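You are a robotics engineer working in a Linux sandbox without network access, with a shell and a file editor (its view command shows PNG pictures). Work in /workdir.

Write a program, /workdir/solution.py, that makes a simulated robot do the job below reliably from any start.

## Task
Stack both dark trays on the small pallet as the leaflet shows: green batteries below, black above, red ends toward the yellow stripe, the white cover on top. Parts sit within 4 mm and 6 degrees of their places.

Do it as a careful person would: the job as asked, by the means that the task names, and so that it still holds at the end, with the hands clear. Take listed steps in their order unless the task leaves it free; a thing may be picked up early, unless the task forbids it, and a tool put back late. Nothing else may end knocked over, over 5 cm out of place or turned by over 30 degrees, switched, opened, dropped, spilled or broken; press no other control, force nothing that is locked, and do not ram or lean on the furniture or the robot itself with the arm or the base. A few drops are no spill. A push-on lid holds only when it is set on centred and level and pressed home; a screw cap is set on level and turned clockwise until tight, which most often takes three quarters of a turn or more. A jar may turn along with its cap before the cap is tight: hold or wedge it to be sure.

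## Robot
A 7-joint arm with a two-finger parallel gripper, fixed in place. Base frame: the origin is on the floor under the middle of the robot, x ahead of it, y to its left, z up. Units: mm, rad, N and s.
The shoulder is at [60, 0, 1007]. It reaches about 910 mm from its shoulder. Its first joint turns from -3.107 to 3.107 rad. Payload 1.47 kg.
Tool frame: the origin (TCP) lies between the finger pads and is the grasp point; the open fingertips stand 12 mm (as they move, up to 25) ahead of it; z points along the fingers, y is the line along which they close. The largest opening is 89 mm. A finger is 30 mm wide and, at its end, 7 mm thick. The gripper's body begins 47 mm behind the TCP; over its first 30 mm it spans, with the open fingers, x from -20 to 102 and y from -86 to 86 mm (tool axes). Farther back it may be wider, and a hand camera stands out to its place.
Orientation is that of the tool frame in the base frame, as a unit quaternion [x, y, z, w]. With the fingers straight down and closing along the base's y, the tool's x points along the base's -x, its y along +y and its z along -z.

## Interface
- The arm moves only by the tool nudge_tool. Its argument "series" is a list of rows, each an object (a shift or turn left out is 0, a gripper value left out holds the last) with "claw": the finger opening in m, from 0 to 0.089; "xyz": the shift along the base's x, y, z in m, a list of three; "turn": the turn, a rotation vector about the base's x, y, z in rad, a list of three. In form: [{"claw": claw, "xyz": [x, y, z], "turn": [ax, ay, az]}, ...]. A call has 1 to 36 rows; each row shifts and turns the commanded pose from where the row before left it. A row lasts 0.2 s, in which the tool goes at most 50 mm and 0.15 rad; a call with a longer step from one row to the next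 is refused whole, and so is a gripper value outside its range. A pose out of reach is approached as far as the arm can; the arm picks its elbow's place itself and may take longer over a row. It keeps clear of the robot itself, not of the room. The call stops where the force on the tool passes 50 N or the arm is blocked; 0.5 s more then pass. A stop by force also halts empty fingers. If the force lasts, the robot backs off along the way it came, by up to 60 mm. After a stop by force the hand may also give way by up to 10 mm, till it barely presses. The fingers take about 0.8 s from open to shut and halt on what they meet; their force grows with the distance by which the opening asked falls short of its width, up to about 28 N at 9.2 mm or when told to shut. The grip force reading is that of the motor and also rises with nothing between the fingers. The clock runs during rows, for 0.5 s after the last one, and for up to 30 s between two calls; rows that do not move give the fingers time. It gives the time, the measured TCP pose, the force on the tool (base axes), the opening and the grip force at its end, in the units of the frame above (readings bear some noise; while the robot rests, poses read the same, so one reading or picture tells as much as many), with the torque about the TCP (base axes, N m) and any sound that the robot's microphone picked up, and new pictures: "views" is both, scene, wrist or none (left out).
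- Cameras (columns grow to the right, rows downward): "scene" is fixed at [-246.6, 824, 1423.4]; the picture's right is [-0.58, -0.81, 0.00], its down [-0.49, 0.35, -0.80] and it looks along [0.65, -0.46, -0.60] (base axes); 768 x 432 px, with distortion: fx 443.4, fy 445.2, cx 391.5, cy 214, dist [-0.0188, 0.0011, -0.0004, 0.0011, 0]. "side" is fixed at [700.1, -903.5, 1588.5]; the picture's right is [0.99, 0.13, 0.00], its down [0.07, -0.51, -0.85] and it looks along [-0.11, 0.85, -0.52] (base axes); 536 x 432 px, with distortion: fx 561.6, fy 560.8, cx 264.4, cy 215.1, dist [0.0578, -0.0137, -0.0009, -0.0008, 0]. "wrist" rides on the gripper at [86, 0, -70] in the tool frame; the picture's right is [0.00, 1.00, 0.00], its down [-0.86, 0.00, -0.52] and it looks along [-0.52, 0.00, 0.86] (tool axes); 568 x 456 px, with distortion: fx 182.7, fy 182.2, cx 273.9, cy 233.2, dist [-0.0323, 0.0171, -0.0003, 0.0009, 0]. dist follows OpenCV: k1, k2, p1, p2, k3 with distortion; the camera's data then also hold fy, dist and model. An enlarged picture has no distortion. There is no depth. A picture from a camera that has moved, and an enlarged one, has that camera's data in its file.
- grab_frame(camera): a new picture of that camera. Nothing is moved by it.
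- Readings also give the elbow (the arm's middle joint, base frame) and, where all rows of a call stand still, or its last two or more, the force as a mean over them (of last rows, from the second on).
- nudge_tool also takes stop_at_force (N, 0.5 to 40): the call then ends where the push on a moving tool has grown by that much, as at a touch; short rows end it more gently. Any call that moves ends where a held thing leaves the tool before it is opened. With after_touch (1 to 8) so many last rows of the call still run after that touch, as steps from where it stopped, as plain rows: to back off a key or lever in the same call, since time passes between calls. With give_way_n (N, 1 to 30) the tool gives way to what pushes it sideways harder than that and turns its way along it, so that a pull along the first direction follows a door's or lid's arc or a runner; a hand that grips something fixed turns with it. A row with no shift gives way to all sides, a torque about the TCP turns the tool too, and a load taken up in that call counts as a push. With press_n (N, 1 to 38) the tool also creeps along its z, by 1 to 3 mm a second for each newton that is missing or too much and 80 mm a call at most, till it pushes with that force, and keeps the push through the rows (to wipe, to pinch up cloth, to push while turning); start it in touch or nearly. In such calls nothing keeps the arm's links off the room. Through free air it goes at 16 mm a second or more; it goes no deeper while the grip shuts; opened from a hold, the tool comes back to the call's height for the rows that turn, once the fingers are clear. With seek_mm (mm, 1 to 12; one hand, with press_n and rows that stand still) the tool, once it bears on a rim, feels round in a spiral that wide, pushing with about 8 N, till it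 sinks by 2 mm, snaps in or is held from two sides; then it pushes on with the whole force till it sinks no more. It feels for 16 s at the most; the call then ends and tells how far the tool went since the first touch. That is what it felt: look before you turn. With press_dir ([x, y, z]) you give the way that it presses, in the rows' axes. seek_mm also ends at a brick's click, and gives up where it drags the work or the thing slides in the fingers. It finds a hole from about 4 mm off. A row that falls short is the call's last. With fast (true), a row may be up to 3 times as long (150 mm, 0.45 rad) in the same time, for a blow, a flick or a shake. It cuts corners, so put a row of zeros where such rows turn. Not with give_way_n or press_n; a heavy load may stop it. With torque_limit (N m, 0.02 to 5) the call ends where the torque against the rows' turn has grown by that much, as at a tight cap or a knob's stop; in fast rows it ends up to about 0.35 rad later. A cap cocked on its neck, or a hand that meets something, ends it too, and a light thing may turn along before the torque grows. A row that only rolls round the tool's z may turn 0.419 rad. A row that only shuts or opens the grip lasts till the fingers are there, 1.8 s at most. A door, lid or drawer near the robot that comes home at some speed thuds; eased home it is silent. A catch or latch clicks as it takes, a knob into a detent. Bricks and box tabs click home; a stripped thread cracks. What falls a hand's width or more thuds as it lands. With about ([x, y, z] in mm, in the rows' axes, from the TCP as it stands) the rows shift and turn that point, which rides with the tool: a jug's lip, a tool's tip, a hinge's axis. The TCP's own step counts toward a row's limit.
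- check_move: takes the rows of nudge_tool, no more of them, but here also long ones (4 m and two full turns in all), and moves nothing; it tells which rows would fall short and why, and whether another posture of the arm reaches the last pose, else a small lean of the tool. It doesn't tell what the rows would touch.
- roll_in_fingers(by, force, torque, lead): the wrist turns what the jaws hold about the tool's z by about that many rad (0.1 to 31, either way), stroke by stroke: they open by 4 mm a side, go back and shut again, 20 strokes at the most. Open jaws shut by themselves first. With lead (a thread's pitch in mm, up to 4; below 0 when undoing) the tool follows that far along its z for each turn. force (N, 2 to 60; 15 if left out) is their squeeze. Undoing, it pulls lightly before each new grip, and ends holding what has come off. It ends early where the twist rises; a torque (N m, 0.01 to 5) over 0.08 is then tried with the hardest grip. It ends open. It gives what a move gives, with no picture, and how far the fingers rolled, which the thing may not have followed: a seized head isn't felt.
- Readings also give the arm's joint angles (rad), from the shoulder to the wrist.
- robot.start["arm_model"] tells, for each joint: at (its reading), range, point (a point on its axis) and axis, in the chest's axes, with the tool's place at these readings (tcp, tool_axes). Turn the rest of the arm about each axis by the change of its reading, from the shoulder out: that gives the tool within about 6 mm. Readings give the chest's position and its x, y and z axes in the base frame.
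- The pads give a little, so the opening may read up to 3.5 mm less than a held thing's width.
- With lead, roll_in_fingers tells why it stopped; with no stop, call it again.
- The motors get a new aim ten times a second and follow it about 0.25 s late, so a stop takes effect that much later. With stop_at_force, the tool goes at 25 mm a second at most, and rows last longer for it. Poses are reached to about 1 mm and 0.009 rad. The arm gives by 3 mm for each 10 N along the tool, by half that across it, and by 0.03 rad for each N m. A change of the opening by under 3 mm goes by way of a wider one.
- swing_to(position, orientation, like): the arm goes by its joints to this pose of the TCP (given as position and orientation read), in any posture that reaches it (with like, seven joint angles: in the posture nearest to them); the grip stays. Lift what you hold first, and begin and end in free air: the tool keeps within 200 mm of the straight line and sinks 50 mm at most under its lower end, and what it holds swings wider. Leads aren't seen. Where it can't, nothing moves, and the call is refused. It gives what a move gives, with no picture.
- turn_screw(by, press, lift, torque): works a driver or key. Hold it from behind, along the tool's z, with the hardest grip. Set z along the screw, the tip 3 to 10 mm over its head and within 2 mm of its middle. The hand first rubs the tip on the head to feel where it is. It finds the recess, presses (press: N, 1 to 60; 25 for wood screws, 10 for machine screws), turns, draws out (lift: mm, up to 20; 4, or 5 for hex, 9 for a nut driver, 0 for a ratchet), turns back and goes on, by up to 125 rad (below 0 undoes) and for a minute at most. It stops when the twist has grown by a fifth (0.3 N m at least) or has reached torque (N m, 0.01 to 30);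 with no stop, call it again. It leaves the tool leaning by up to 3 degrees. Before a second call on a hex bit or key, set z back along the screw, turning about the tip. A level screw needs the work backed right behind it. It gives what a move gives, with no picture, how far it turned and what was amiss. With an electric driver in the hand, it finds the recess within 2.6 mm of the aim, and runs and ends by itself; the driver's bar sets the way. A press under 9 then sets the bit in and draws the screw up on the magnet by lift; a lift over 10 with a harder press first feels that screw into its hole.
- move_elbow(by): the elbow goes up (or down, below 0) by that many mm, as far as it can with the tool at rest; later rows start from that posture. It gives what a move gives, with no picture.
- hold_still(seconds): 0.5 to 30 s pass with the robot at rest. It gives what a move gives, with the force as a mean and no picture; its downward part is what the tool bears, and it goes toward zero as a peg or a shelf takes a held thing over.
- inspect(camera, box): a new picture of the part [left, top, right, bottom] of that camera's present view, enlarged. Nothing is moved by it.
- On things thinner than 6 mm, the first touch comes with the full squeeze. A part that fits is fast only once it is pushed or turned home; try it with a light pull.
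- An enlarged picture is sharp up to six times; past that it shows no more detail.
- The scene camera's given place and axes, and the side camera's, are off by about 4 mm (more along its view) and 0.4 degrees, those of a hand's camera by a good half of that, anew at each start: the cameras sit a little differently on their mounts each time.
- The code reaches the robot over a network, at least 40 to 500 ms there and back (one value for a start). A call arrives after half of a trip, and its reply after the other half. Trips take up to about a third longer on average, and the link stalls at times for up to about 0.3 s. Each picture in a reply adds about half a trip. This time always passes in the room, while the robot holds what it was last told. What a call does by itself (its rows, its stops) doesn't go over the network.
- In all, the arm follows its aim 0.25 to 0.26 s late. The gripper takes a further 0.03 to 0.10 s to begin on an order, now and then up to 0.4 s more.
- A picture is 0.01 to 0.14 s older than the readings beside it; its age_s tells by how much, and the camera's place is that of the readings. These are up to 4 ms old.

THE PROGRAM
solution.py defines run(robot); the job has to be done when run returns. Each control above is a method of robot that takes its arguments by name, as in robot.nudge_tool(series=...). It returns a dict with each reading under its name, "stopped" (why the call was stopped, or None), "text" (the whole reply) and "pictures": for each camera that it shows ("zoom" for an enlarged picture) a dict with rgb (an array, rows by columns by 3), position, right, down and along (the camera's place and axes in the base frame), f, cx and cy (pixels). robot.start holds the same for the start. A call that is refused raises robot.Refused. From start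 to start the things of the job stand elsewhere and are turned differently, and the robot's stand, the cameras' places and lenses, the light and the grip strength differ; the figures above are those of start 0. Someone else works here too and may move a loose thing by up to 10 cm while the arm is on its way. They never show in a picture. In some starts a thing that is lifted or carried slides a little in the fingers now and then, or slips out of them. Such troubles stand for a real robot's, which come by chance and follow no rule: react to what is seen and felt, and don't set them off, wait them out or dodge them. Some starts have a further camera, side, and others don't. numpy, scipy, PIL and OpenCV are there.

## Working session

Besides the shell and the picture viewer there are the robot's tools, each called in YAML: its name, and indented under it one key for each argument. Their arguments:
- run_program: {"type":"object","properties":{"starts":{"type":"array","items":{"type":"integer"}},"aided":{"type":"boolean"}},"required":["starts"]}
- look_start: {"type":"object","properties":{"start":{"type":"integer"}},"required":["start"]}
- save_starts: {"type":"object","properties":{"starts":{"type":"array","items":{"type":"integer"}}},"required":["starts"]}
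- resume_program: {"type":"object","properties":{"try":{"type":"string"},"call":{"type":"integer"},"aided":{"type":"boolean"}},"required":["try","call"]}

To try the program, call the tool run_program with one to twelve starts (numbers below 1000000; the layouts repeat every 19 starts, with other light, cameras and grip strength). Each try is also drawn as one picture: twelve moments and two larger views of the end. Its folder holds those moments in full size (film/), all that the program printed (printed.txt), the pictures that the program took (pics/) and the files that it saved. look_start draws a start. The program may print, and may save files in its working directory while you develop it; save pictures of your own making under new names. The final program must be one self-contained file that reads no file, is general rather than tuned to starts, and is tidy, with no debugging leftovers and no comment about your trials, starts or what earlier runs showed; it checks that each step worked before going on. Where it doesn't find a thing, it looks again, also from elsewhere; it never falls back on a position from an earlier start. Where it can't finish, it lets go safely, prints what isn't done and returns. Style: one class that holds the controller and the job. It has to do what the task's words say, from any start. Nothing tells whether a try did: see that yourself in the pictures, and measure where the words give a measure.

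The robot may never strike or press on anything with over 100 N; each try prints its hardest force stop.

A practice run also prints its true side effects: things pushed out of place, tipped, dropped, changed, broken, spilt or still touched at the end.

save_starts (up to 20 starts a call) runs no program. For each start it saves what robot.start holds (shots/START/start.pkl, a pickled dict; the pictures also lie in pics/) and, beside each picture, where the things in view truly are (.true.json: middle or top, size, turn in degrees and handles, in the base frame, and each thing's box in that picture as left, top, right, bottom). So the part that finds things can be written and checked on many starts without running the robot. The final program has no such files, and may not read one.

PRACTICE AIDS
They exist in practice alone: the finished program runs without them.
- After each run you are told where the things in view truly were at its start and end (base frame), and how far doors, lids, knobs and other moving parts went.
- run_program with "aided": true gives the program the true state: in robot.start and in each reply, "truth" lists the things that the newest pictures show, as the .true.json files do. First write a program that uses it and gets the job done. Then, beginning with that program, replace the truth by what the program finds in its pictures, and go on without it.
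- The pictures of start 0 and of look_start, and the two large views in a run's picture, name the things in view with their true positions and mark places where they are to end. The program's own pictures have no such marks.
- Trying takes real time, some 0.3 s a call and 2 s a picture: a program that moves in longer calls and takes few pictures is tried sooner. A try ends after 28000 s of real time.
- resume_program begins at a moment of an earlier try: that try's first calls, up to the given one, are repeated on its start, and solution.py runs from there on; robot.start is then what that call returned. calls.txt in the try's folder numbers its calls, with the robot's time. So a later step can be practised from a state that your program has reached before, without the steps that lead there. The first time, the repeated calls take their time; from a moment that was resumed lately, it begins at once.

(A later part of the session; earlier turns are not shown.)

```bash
        self.settle(shifted(tool, 36 * way_out(tool)))
        if self.creep(tool, 3) and norm(self.tool[:3, 3] - tool[:3, 3]) > 4:
            raise RuntimeError('the fingers landed on something')
        self.set_opening(0)
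        if not self.grips(grasp):
            raise RuntimeError('the fingers did not close on it')
        thing.grasp, thing.grip, thing.taken_at = grasp, inv(grasp.pose), self.tool
        self.held = thing
        self.move(shifted(self.tool, 20 * Z), 7)

    def see_grip(self):
        """See how the held thing sits in the fingers; it may have slid or swung between them."""
        thing, pivot = self.held, self.tool @ level_pose(15 * Z)
        thing.pose = self.tool @ thing.grip
        view, guess, fits = self.look_at(outline(thing, 15)), thing.pose, []
        for shift, swing in ((4, 4), (12, 6), (12, 15)):
            thing.pose = guess
            support = self.measure(thing, [view], np.array([shift, 1, shift, 2 * DEG, swing * DEG, DEG]), pivot)
            fits.append((support - .01 * len(fits), thing.pose))
        support, thing.pose = max(fits, key=lambda fit: fit[0])
        if support < SUPPORT[thing.kind]:
            raise RuntimeError('it sits in the fingers in no known way')
        thing.grip = inv(self.tool) @ thing.pose

    def set_down(self, goal):
        """Lower the held thing into its place; where it lands on a rim, lift it and aim again."""
        thing, entry = self.held, ENTRY[self.held.kind]
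        self.travel(goal @ inv(thing.grip))
        self.creep(shifted(goal @ inv(thing.grip), (entry + 12) * Z))
        for aside in (0 * X, 0 * X, 1.5 * Y, -1.5 * Y, 1.5 * X, -1.5 * X):
            self.see_grip()
            tool = goal @ level_pose(aside) @ inv(thing.grip)
            self.settle(shifted(tool, (entry + 5) * Z))
            self.creep(shifted(tool, -8 * Z), 2)
            if self.tool[2, 3] - tool[2, 3] < entry / 2 - 1:
                return self.let_go()
            self.move(shifted(self.tool, 12 * Z), 4)
        raise RuntimeError('it does not go into its place')

    def let_go(self):
        """Open the fingers a little and draw them out."""
        thing, self.held = self.held, None
        if thing:
            thing.pose = self.tool @ thing.grip
        self.set_opening(min(self.reply['width'] + 8, WIDE_OPEN))
        self.move(shifted(self.tool, 50 * way_out(self.tool)), 9)

    def put_back(self):
        """Empty the hand, returning what it still holds to where it came from."""
        if self.held and self.grips(self.held.grasp):
            self.travel(shifted(self.held.taken_at, 90 * Z))
            self.creep(shifted(self.held.taken_at, -10 * Z), 3)
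        self.let_go()

    def check(self, thing):
        """Measure from two sides where a thing that was just put down has come to rest."""
        views, tool = [], self.tool
        for aside in (-65, 65):
            self.travel(self.viewpoint(thing, tool, aside))
            if not views:
                self.set_opening(WIDE_OPEN)
            views.append(self.look_at(outline(thing, 10)))
        if self.measure(thing, views, slack(4, 4, 3, 3), make_pose(place=middle(thing))) < SUPPORT[thing.kind]:
            raise RuntimeError('it is not where it was put')

    def recover(self, thing):
        """After a step that failed: free the hand, straighten the arm and look for the thing again."""
        self.put_back()
        self.forget(thing)
        angle = azimuth(self.tool[:3, 3])
        self.move(shifted(self.tool, max(self.bench_height + 290 - self.tool[2, 3], 0) * Z), 25)
        self.travel(from_polar(450, angle, self.bench_height + 340, *to_polar(self.tool)[3:]))
        self.take_posture(angle)
        self.set_opening(WIDE_OPEN)
        self.search(middle(thing))
        self.search_from(middle(thing), 3)

    # ------------------------------------------------------------ the job

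    def place(self, kind, goals):
        """Bring a loose thing of this kind to one of the goals, and return it once it is seen to sit there."""
        thing, twists, self.failed_grasps = None, [90, -90], []
        for attempt in range(16):
            try:
                if thing:
                    self.recover(thing)
                    thing = None
                plan = self.next_move(kind, goals)
                if not plan and not twists:
                    break
                if not plan:
                    self.survey(twists.pop(0))
                    self.search_from(middle(self.pallet), 10)
                    continue
                thing = plan.thing
                plan = self.approach(plan)
                self.failed_grasps.append(plan.grasp)
                self.pick(plan)
                self.set_down(plan.goal)
                self.check(thing)
                if is_at(thing, goals, 3 if attempt < 2 else 4):
                    thing.fixed = True
                    return thing
                thing = None
            except (RuntimeError, self.robot.Refused) as setback:
                print(f'{NAMES[kind]}: {setback}')
        raise RuntimeError(f'{NAMES[kind]} could not be found or put in its place')

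    def stack(self):
        self.find_pallet()
        self.calibrate()
        self.find_leaflet()
        self.survey(-90)
        if self.missing():
            self.survey(90)
        seat = nominal = shifted(self.pallet.pose, DECK_HEIGHT * Z)
        for colour in ('green', 'black'):
            tray = self.place('tray', both_ways(seat))
            yaw = heading(nominal[:3, 0])
            yaw += wrap(2 * (heading(tray.pose[:3, 0]) - yaw)) / 2
            seat = level_pose(np.r_[tray.pose[:2, 3], nominal[2, 3]], yaw)
            for x in POCKETS:
                self.place(colour, [seat @ level_pose((x, 0, POCKET_FLOOR), np.pi / 2)])
            nominal = shifted(nominal, TRAY_PITCH * Z)
            seat = shifted(nominal, np.r_[seat[:2, 3] - nominal[:2, 3], 0] / 2)
        self.place('cover', both_ways(seat))


def run(robot):
    TrayStacker(robot).stack()
E
python3 - <<'E'
import re
p='/workdir/src/e_job.py'; s=open(p).read()
s=s.replace("""        return self.plan_aside([other for other in self.loose() if other.kind != kind and
                                any(self.clearance(SHAPES[other.kind], other.pose, wanted, None, 40) < 40 for _ in 'x')])""",
"""        return self.plan_aside([other for other in self.loose() if other.kind != kind and
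                                self.clearance(SHAPES[other.kind], other.pose, wanted, None, 40) < 40])""")
open(p,'w').write(s)
p='/workdir/src/b_vision.py'; s=open(p).read()
a=s.index("PATTERNS = {"); b=s.index("def pattern_scores")
s=s[:a]+'''PATTERNS = {
    'pallet': make_pattern(patch((-90, 90), (-75, -75), 41, 'yellow', .4, count=(9, 1)) +
                           frame(120, 60, 40, 'green', .3) + patch((-90, 90), (-40, 40), 40, 'green', .3) +
                           frame(140, 90, 40, 'green', -.5, under=20) +
                           patch((-108, 108), (-75, -75), 41, 'yellow', -.1, count=(2, 1)), 90, 5),
    'tray': make_pattern(patch((-80, 80), (-40, 40), 20, 'dark', .3) +
                         frame(104, 59, 33, 'dark', .5, under=10) +
                         patch((-107, 107), (-62, 62), 75, 'dark', .2, under=45, count=(2, 2)) +
                         frame(119, 74, 33, 'dark', -.6, under=8), 24, 11, period=np.pi, spread=4),
    'cover': make_pattern(patch((-80, 80), (-40, 40), 12, 'white', .4) + frame(104, 59, 12, 'white', .6) +
                          frame(117, 72, 12, 'white', -.7), 24, 11, period=np.pi, spread=4),
    'green': battery_pattern('green', 'dark'),
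    'black': battery_pattern('dark', 'green'),
    'leaflet': leaflet_pattern(),
}


'''+s[b:]
open(p,'w').write(s)
E
sed -i "s/PATTERNS\['pallet'\]\[0\]/PATTERNS['pallet']/" dev/t_plan.py; timeout 550 python3 dev/t_plan.py
```

```text
0 L 11s  tray c2.8 w83/89 tip[0 0] lean10; green c1.6 w25/39 tip[0 0] lean0; green c2.0 w25/39 tip[0 0] lean0; green c2.8 w25/39 tip[0 0] lean0; tray c3.7 w83/89 tip[0 0] lean25; black c1.6 w25/39 tip[0 0] lean0; black c2.1 w25/39 tip[0 0] lean0; black c2.2 w25/39 tip[0 0] lean0; black c3.1 w25/39 tip[0 0] lean0;
1 L 11s  tray c1.8 w83/89 tip[0 0] lean0; green c2.0 w25/39 tip[0 0] lean0; green c2.5 w25/39 tip[0 0] lean0; green c3.3 w25/39 tip[0 0] lean0; tray c5.6 w33/39 tip[-25   0] lean35; black c1.9 w25/39 tip[0 0] lean0; black c2.5 w25/39 tip[0 0] lean0; black c3.0 w25/39 tip[0 0] lean0;
2 L 11s  tray c3.1 w83/89 tip[0 0] lean25; green c2.1 w25/39 tip[0 0] lean0; green c2.2 w25/39 tip[0 0] lean0; green c3.4 w25/39 tip[0 0] lean0; tray c3.4 w83/89 tip[0 0] lean20; black c2.8 w25/39 tip[0 0] lean0; black c3.3 w25/39 tip[0 0] lean0; black c4.3 w25/32 tip[-38   0] lean0; black c1.5 w25/39 tip[0 0] lean0; cover c2.6 w16/32 tip[0 0] lean20;
3 L 12s  tray c2.9 w83/89 tip[0 0] lean20; green c1.8 w25/39 tip[0 0] lean0; green c2.0 w25/39 tip[0 0] lean0; green c2.9 w25/39 tip[0 0] lean0; green c4.8 w25/39 tip[0 0] lean0; tray c6.9 w4/15 tip[ 0 63] lean10; black c2.3 w25/39 tip[0 0] lean0; black c2.7 w25/39 tip[0 0] lean0; black c2.8 w25/39 tip[0 0] lean0;
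4 L 11s  tray c2.3 w83/89 tip[0 0] lean0; green c1.8 w25/39 tip[0 0] lean0; green c2.4 w25/39 tip[-12   0] lean0; green c2.9 w25/39 tip[0 0] lean0; green c3.5 w25/39 tip[0 0] lean0; tray c7.2 w4/15 tip[  0 -63] lean25; black c1.5 w25/39 tip[0 0] lean0; black c1.6 w25/39 tip[0 0] lean0; black c2.9 w25/39 tip[12  0] lean0; black c5.2 w25/39 tip[0 0] lean0;
5 - 9s  tray c1.6 w83/89 tip[0 0] lean0; green c1.7 w25/39 tip[0 0] lean0; green c2.0 w25/39 tip[0 0] lean0; green c2.3 w25/39 tip[0 0] lean0; green c2.8 w25/39 tip[0 0] lean0; tray c1.9 w83/89 tip[0 0] lean0; black c1.6 w25/39 tip[0 0] lean0; black c1.6 w25/39 tip[0 0] lean0; black c2.2 w25/39 tip[0 0] lean0;
6 L 16s  tray c1.5 w83/89 tip[0 0] lean0; green c1.7 w25/39 tip[0 0] lean0; green c3.8 w25/39 tip[0 0] lean0; green c4.9 w25/39 tip[0 0] lean0; tray c2.1 w83/89 tip[0 0] lean0; black c1.6 w25/39 tip[0 0] lean0; black c2.6 w25/39 tip[0 0] lean0; black c2.7 w25/39 tip[0 0] lean0; black c4.4 w25/39 tip[0 0] lean16;
7 - 10s  tray c3.6 w33/39 tip[-25   0] lean0; green c2.2 w25/39 tip[0 0] lean0; green c2.7 w25/39 tip[0 0] lean0; green c3.5 w25/39 tip[0 0] lean0; green c4.1 w25/39 tip[0 0] lean0; tray c8.4 w4/15 tip[  0 -63] lean35; black c1.9 w25/39 tip[0 0] lean0; black c2.0 w25/39 tip[0 0] lean0; black c2.7 w25/39 tip[0 0] lean0; black c3.0 w25/39 tip[0 0] lean0;
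8 L 13s  tray c1.5 w83/89 tip[0 0] lean0; green c1.7 w25/39 tip[0 0] lean0; green c2.9 w25/39 tip[0 0] lean0; green c3.8 w25/39 tip[0 0] lean0; green c4.3 w25/39 tip[0 0] lean0; tray c2.5 w83/89 tip[0 0] lean10; black c2.3 w25/39 tip[0 0] lean0; black c2.9 w25/39 tip[0 0] lean0; black c3.9 w25/39 tip[0 0] lean0;
9 L 10s  tray c2.0 w83/89 tip[0 0] lean0; green c1.9 w25/39 tip[0 0] lean0; green c2.1 w25/39 tip[0 0] lean0; tray c6.9 w4/15 tip[  0 -63] lean15; black c1.6 w25/39 tip[0 0] lean0; black c2.2 w25/39 tip[0 0] lean0; black c2.9 w25/39 tip[0 0] lean0;
10 - 10s  tray c3.1 w83/89 tip[0 0] lean15; green c1.8 w25/39 tip[0 0] lean0; green c2.0 w25/39 tip[0 0] lean8; green c2.3 w25/39 tip[0 0] lean0; tray c4.4 w83/89 tip[0 0] lean35; black c1.9 w25/39 tip[0 0] lean0; black c2.3 w25/39 tip[0 0] lean0; black c2.6 w25/39 tip[0 0] lean0;
11 L 10s  tray c1.6 w83/89 tip[0 0] lean0; green c2.1 w25/39 tip[0 0] lean0; green c2.6 w25/39 tip[0 0] lean0; green c4.7 w25/39 tip[0 0] lean0; tray c3.3 w83/89 tip[0 0] lean20; black c1.7 w25/39 tip[0 0] lean0; black c2.6 w25/39 tip[0 0] lean0; black c3.1 w25/39 tip[0 0] lean0;
12 L 11s  tray c1.4 w83/89 tip[0 0] lean0; green c2.6 w25/39 tip[0 0] lean0; green c3.8 w25/39 tip[0 0] lean0; green c3.8 w25/39 tip[0 0] lean0; tray c2.9 w83/89 tip[0 0] lean10; black c1.9 w25/39 tip[0 0] lean0; black c2.6 w25/39 tip[0 0] lean0; black c2.0 w25/39 tip[0 0] lean0;
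13 - 8s  tray c6.6 w4/15 tip[  0 -63] lean10; green c2.5 w25/39 tip[0 0] lean0; green c2.8 w25/39 tip[0 0] lean0; green c2.8 w25/39 tip[0 0] lean0; tray c7.0 w4/15 tip[ 0 63] lean15; black c1.8 w25/39 tip[0 0] lean0; black c1.9 w25/39 tip[0 0] lean0; black c2.8 w25/39 tip[0 0] lean0;
14 - 8s  tray c1.9 w83/89 tip[0 0] lean0; green c2.6 w25/39 tip[0 0] lean0; green c2.8 w25/39 tip[0 0] lean0; green c3.6 w25/39 tip[0 0] lean0; tray c3.1 w83/89 tip[0 0] lean20; black c1.6 w25/39 tip[0 0] lean0; black c2.2 w25/39 tip[0 0] lean0; black c3.7 w25/39 tip[0 0] lean0;
15 L 10s  tray c1.6 w83/89 tip[0 0] lean0; green c1.9 w25/39 tip[0 0] lean0; green c2.4 w25/39 tip[0 0] lean0; green c4.4 w25/39 tip[0 0] lean0; tray c2.4 w83/89 tip[0 0] lean10; black c1.8 w25/39 tip[0 0] lean0; black c2.4 w25/39 tip[0 0] lean0; black c3.0 w25/39 tip[0 0] lean0;
16 L 10s  tray c1.8 w83/89 tip[0 0] lean0; green c1.6 w25/39 tip[0 0] lean0; green c2.2 w25/39 tip[0 0] lean0; green c2.5 w25/39 tip[0 0] lean0; green c3.1 w25/39 tip[0 0] lean0; tray c1.8 w83/89 tip[0 0] lean0; black c1.5 w25/39 tip[0 0] lean0; black c1.7 w25/39 tip[0 0] lean0; black c1.9 w25/39 tip[0 0] lean0; black c2.1 w25/39 tip[0 0] lean0;
17 L 12s  tray c1.7 w83/89 tip[0 0] lean0; green c2.3 w25/39 tip[0 0] lean0; green c2.6 w25/39 tip[0 0] lean0; green c4.0 w25/39 tip[0 0] lean0; tray c2.5 w83/89 tip[0 0] lean10; black c2.3 w25/39 tip[0 0] lean0; black c3.3 w25/39 tip[0 0] lean0; black c4.5 w25/39 tip[0 0] lean0;
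18 - 11s  tray c1.9 w83/89 tip[0 0] lean0; green c1.8 w25/39 tip[0 0] lean0; green c2.1 w25/39 tip[0 0] lean0; green c2.8 w25/39 tip[0 0] lean0; green c3.1 w25/39 tip[0 0] lean0; tray c3.6 w83/89 tip[0 0] lean25; black c1.6 w25/39 tip[0 0] lean0; black c1.7 w25/39 tip[0 0] lean8; black c3.2 w25/39 tip[0 0] lean0;
```

```bash
cd /workdir && ls && wc -l src/*.py dev/*.py && cat build.sh && cat src/a_geometry.py
```

```text
build.sh
dev
pics
runs
shots
solution.py
src
start0
v
   221 src/a_geometry.py
   416 src/b_vision.py
   100 src/c_paths.py
    97 src/d_grasps.py
   510 src/e_job.py
    43 dev/base.py
    69 dev/collect.py
    19 dev/common.py
    61 dev/dims.py
    19 dev/kin.py
    18 dev/lay.py
    20 dev/lib.py
    45 dev/m1.py
     7 dev/m2.py
    10 dev/mont.py
    17 dev/recorder.py
    18 dev/t_col.py
    21 dev/t_det.py
    17 dev/t_hand.py
    27 dev/t_label.py
    10 dev/t_pal.py
    36 dev/t_plan.py
    52 dev/trace.py
    16 dev/tri.py
    82 dev/vis0.py
  1951 total
#!/bin/bash
# build.sh clean | dev [extra files]
cd /workdir
cat src/a_geometry.py src/b_vision.py src/c_paths.py src/d_grasps.py src/e_job.py > solution.py
if [ "$1" != clean ]; then shift; cat dev/recorder.py dev/trace.py "$@" >> solution.py; fi
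python3 -c "import ast;ast.parse(open('solution.py').read())"; wc -l solution.py
"""Stack two trays of batteries and a cover on the pallet, in the leaflet's order.

Units are mm, rad and N. A pose is a 4 x 4 matrix in the robot's base frame. A thing's
own frame has its origin in the middle of its underside, x along its length and z up.
A battery's red end lies toward -x, the pallet's yellow stripe toward -y.
"""
from functools import lru_cache
from itertools import product
from types import SimpleNamespace as Record

import cv2
import numpy as np
from numpy.linalg import inv, norm
from scipy.ndimage import maximum_filter
from scipy.spatial.transform import Rotation

X, Y, Z = np.eye(3)
DEG = np.pi / 180


# ---------------------------------------------------------------- poses

def turn(vector):
    return Rotation.from_rotvec(vector).as_matrix()


def turn_between(start, end):
    """The rotation vector (base axes) that takes one pose's axes to the other's."""
    return Rotation.from_matrix(end[:3, :3] @ start[:3, :3].T).as_rotvec()


def make_pose(axes=np.eye(3), place=(0, 0, 0)):
    pose = np.eye(4)
    pose[:3, :3], pose[:3, 3] = axes, place
    return pose


def level_pose(place, yaw=0.0):
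    return make_pose(turn(yaw * Z), place)


def shifted(pose, shift):
    return make_pose(pose[:3, :3], pose[:3, 3] + shift)


def apply(pose, points):
    return np.asarray(points) @ pose[:3, :3].T + pose[:3, 3]


def heading(vector):
    return np.arctan2(vector[1], vector[0])


def toward(angle):
    return np.array([np.cos(angle), np.sin(angle), 0.0])


def wrap(angle):
    return (angle + np.pi) % (2 * np.pi) - np.pi


def unit(vectors):
    return vectors / (norm(vectors, axis=-1, keepdims=True) + 1e-12)


def dots(a, b):
    return (a * b).sum(-1)


def fingers_down(yaw):
    """Tool axes with the fingers straight down and the camera's side toward yaw."""
    return turn(yaw * Z) @ np.diag([1.0, -1.0, -1.0])


# ---------------------------------------------------------------- shapes

BENCH, DARK, RIM, SHADE = (150, 150, 135), (52, 50, 49), (66, 64, 63), (33, 33, 33)
GREEN, LABEL, DECK, YELLOW = (60, 150, 62), (38, 80, 42), (45, 125, 70), (200, 170, 45)
WHITE, PAPER, METAL = (190, 178, 170), (200, 190, 170), (205, 195, 170)
RED, BARCODE = (195, 60, 52), (170, 170, 165)

DECK_HEIGHT = 40.0      # the pallet's deck over the bench
TRAY_PITCH = 73.2       # from one tray's underside to the next one's
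POCKET_FLOOR = 12.2
POCKETS = (-75, -25, 25, 75)
LEAFLET_LEAN = 27 * DEG


def make_shape(parts, step=3.0):
    """A shape of boxes (x range, y range, z range, colour, bevel), with points along their edges."""
    low = np.array([[min(r) for r in part[:3]] for part in parts], float)
    high = np.array([[max(r) for r in part[:3]] for part in parts], float)
    rows = []
    for lo, hi, part in zip(low, high, parts):
        for along, s, t in product(range(3), (-1, 1), (-1, 1)):
            count = int((hi[along] - lo[along] - 2 * part[4] - 1) / step)
            first, second = s * np.eye(3)[(along + 1) % 3], t * np.eye(3)[(along + 2) % 3]
            middle = (lo + hi) / 2 + (first + second) * (hi - lo) / 2
            rows += [np.r_[middle + (k - (count - 1) / 2) * step * np.eye(3)[along], first, second, part[4]]
                     for k in range(count)]
    rows = np.array(rows)
    corners = np.array(list(product(*zip(low.min(0), high.max(0)))))
    return Record(low=low, high=high, colour=np.array([part[3] for part in parts], float), corners=corners,
                  points=rows[:, :3], first=rows[:, 3:6], second=rows[:, 6:9], bevel=rows[:, 9])


def tray_parts():
    floor = POCKET_FLOOR
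    parts = [((-90, 90), (-45, 45), (0, 7.3), DARK, 0), ((-110, 110), (-65, 65), (7.3, floor), DARK, .7)]
    for s in (-1, 1):
        parts += [((-110, 110), (s * 61, s * 65), (floor, 40.2), DARK, .7),
                  ((s * 106, s * 110), (-65, 65), (floor, 34.3), DARK, .7)]
        for t in (-1, 1):
            parts += [((s * 84.3, s * 110), (t * 61, t * 65), (floor, 81), DARK, .7),
                      ((s * 106, s * 110), (t * 41.3, t * 65), (floor, 81), DARK, .7)]
        for x in POCKETS:
            parts += [((x + s * 15.4, x + s * 16.7), (-52.1, 52.1), (floor, 26), RIM, 0),
                      ((x - 16.7, x + 16.7), (s * 50.8, s * 52.1), (floor, 26), RIM, 0)]
    return parts


def pallet_parts():
    deck = DECK_HEIGHT - 1.4        # its rounded edges show a little below its top
    parts = [((-129.5, 129.5), (-79.4, 79.4), (deck - 14, deck), DECK, 2),
             ((-98.5, 98.5), (-79.8, -70.7), (deck - 12, deck + .4), YELLOW, 0)]
    for s, t in product((-1, 1), repeat=2):
        parts += [((s * 86, s * 110.3), (t * 60.8, t * 65.3), (deck, deck + 7), DECK, .8),
                  ((s * 105.7, s * 110.3), (t * 41, t * 65.3), (deck, deck + 7), DECK, .8)]
    return parts


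def battery_parts(colour, label):
    return [((-47.4, 47.4), (-11.6, 11.6), (0, 45), colour, 1),
            ((-39.5, 39.5), (-11.65, 11.65), (2, 38.5), label, 0),
            ((15.5, 38), (-11.7, 0), (4, 19), BARCODE, 0),
            ((-38, -15.5), (0, 11.7), (4, 19), BARCODE, 0),
            ((-48, 48), (-12.4, 12.4), (45, 52.6), colour, .8),
            ((-27.2, 27), (-11.5, 11.5), (52.6, 57.6), colour, 1),
            ((-46.8, -28.1), (-10.7, 10.7), (52.6, 58), RED, 1),
            ((29.5, 44.8), (-6, 6), (52.6, 55), SHADE, .5),
            ((31.2, 44.1), (-2.4, 2.4), (55, 57.4), METAL, .3)]


SHAPES = {
    'tray': make_shape(tray_parts(), 4),
    'pallet': make_shape(pallet_parts()),
    'green': make_shape(battery_parts(GREEN, LABEL), 2),
    'black': make_shape(battery_parts(DARK, DARK), 2),
    'cover': make_shape([((-90, 90), (-45, 45), (0, 9.7), WHITE, 0),
                         ((-109.8, 109.8), (-64.8, 64.8), (9.7, 12.2), WHITE, .7),
                         ((-44.3, 44.3), (-8.1, 8.1), (12.2, 38), WHITE, 2.5)]),
    'leaflet': make_shape([((-210, 210), (0, 60), (z, z + 33), PAPER, 0) for z in range(0, 297, 33)] +
                          [((-210, 210), (60, 170), (30, 225), PAPER, 0)], 8),
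}


def fingertip(opening):
    """How far the fingertips stand ahead of the TCP; the fingers swing on links."""
    return np.sqrt(53.2 ** 2 - (opening / 2 - 10) ** 2) - 28.2


@lru_cache(maxsize=None)
def hand_shape(opening, margin=0.0):
    """The gripper, its camera and the wrist, in the tool frame."""
    tip, half = fingertip(opening), opening / 2
    boxes = [((-24, 24), (-50, 50), (-80, -47)), ((-52, 36), (-52, 52), (-140, -72)),
             ((-48, 48), (-48, 48), (-290, -140))]
    if not margin:
        boxes += [((68, 103), (-14, 14), (-90, -54)), ((30, 70), (-8, 8), (-115, -78))]
    for s in (-1, 1):
        boxes += [((-15, 15), (s * half, s * (half + 7)), (tip - 40, tip - 2)),
                  ((-13, 13), (s * half, s * (half + 7)), (tip - 5, tip)),
                  ((-8, 8), (s * half, s * (half + 13)), (tip - 40, tip - 9)),
                  ((-5, 5), (s * half, s * (half + 13)), (tip - 12, tip - 6.5)),
                  ((-16, 16), (s * (half - 2), s * (half + 17)), (tip - 53, tip - 40)),
                  ((-16, 16), (s * max(half - 25, 0), s * (half + 30)), (tip - 80, tip - 51)),
                  ((-8, 8), (s * half, s * (half + 43)), (tip - 90, tip - 57))]
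    return make_shape([[(min(r) - margin, max(r) + margin) for r in box] + [SHADE, 0] for box in boxes], 5)


def cast(shape, pose, origin, rays):
    """How far each ray goes to the shape, and the shaded colour of the face that it meets."""
    origin, rays = (origin - pose[:3, 3]) @ pose[:3, :3], rays @ pose[:3, :3]
    scale = (1 / np.where(abs(rays) < 1e-9, 1e-9, rays)).astype(np.float32)
    a, b = (shape.low - origin).astype(np.float32), (shape.high - origin).astype(np.float32)
    spans = [(np.outer(scale[:, k], a[:, k]), np.outer(scale[:, k], b[:, k])) for k in range(3)]
    near = np.array([np.minimum(*span) for span in spans])
    enter, leave = near.max(0), np.min([np.maximum(*span) for span in spans], 0)
    enter[(enter > leave) | (enter < 0)] = np.inf
    each, part = np.arange(len(rays)), enter.argmin(1)
    axis = near[:, each, part].argmax(0)
    upward = -np.sign(rays[each, axis]) * pose[2, axis]
    return enter[each, part], shape.colour[part] * (.5 + .5 * np.maximum(upward, -.3))[:, None]


def cast_all(bodies, origin, rays):
    """The same for a list of (shape, pose); a ray that meets none of them shows the bench."""
    depth, colour = np.full(len(rays), np.inf), np.tile(np.array(BENCH, float), (len(rays), 1))
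    for shape, pose in bodies:
        reach, shade = cast(shape, pose, origin, rays)
        nearer = reach < depth
        depth[nearer], colour[nearer] = reach[nearer], shade[nearer]
    return depth, colour


def gap(shape, pose, other, other_pose, limit=30.0):
    """The distance between two shapes, up to the limit; 0 where they overlap."""
    least = limit
    for a, b, between in ((shape, other, inv(other_pose) @ pose), (other, shape, inv(pose) @ other_pose)):
        corners = apply(between, a.corners)
        if (corners.min(0) > b.corners[-1] + least).any() or (corners.max(0) < b.corners[0] - least).any():
            return least
        points = apply(between, a.points)
        points = points[((points > b.corners[0] - least) & (points < b.corners[-1] + least)).all(1)]
        if len(points):
            squares = sum(np.maximum(np.maximum(b.low[:, k] - points[:, k, None],
                                                points[:, k, None] - b.high[:, k]), 0) ** 2 for k in range(3))
            least = min(least, np.sqrt(squares.min()))
    return least
```

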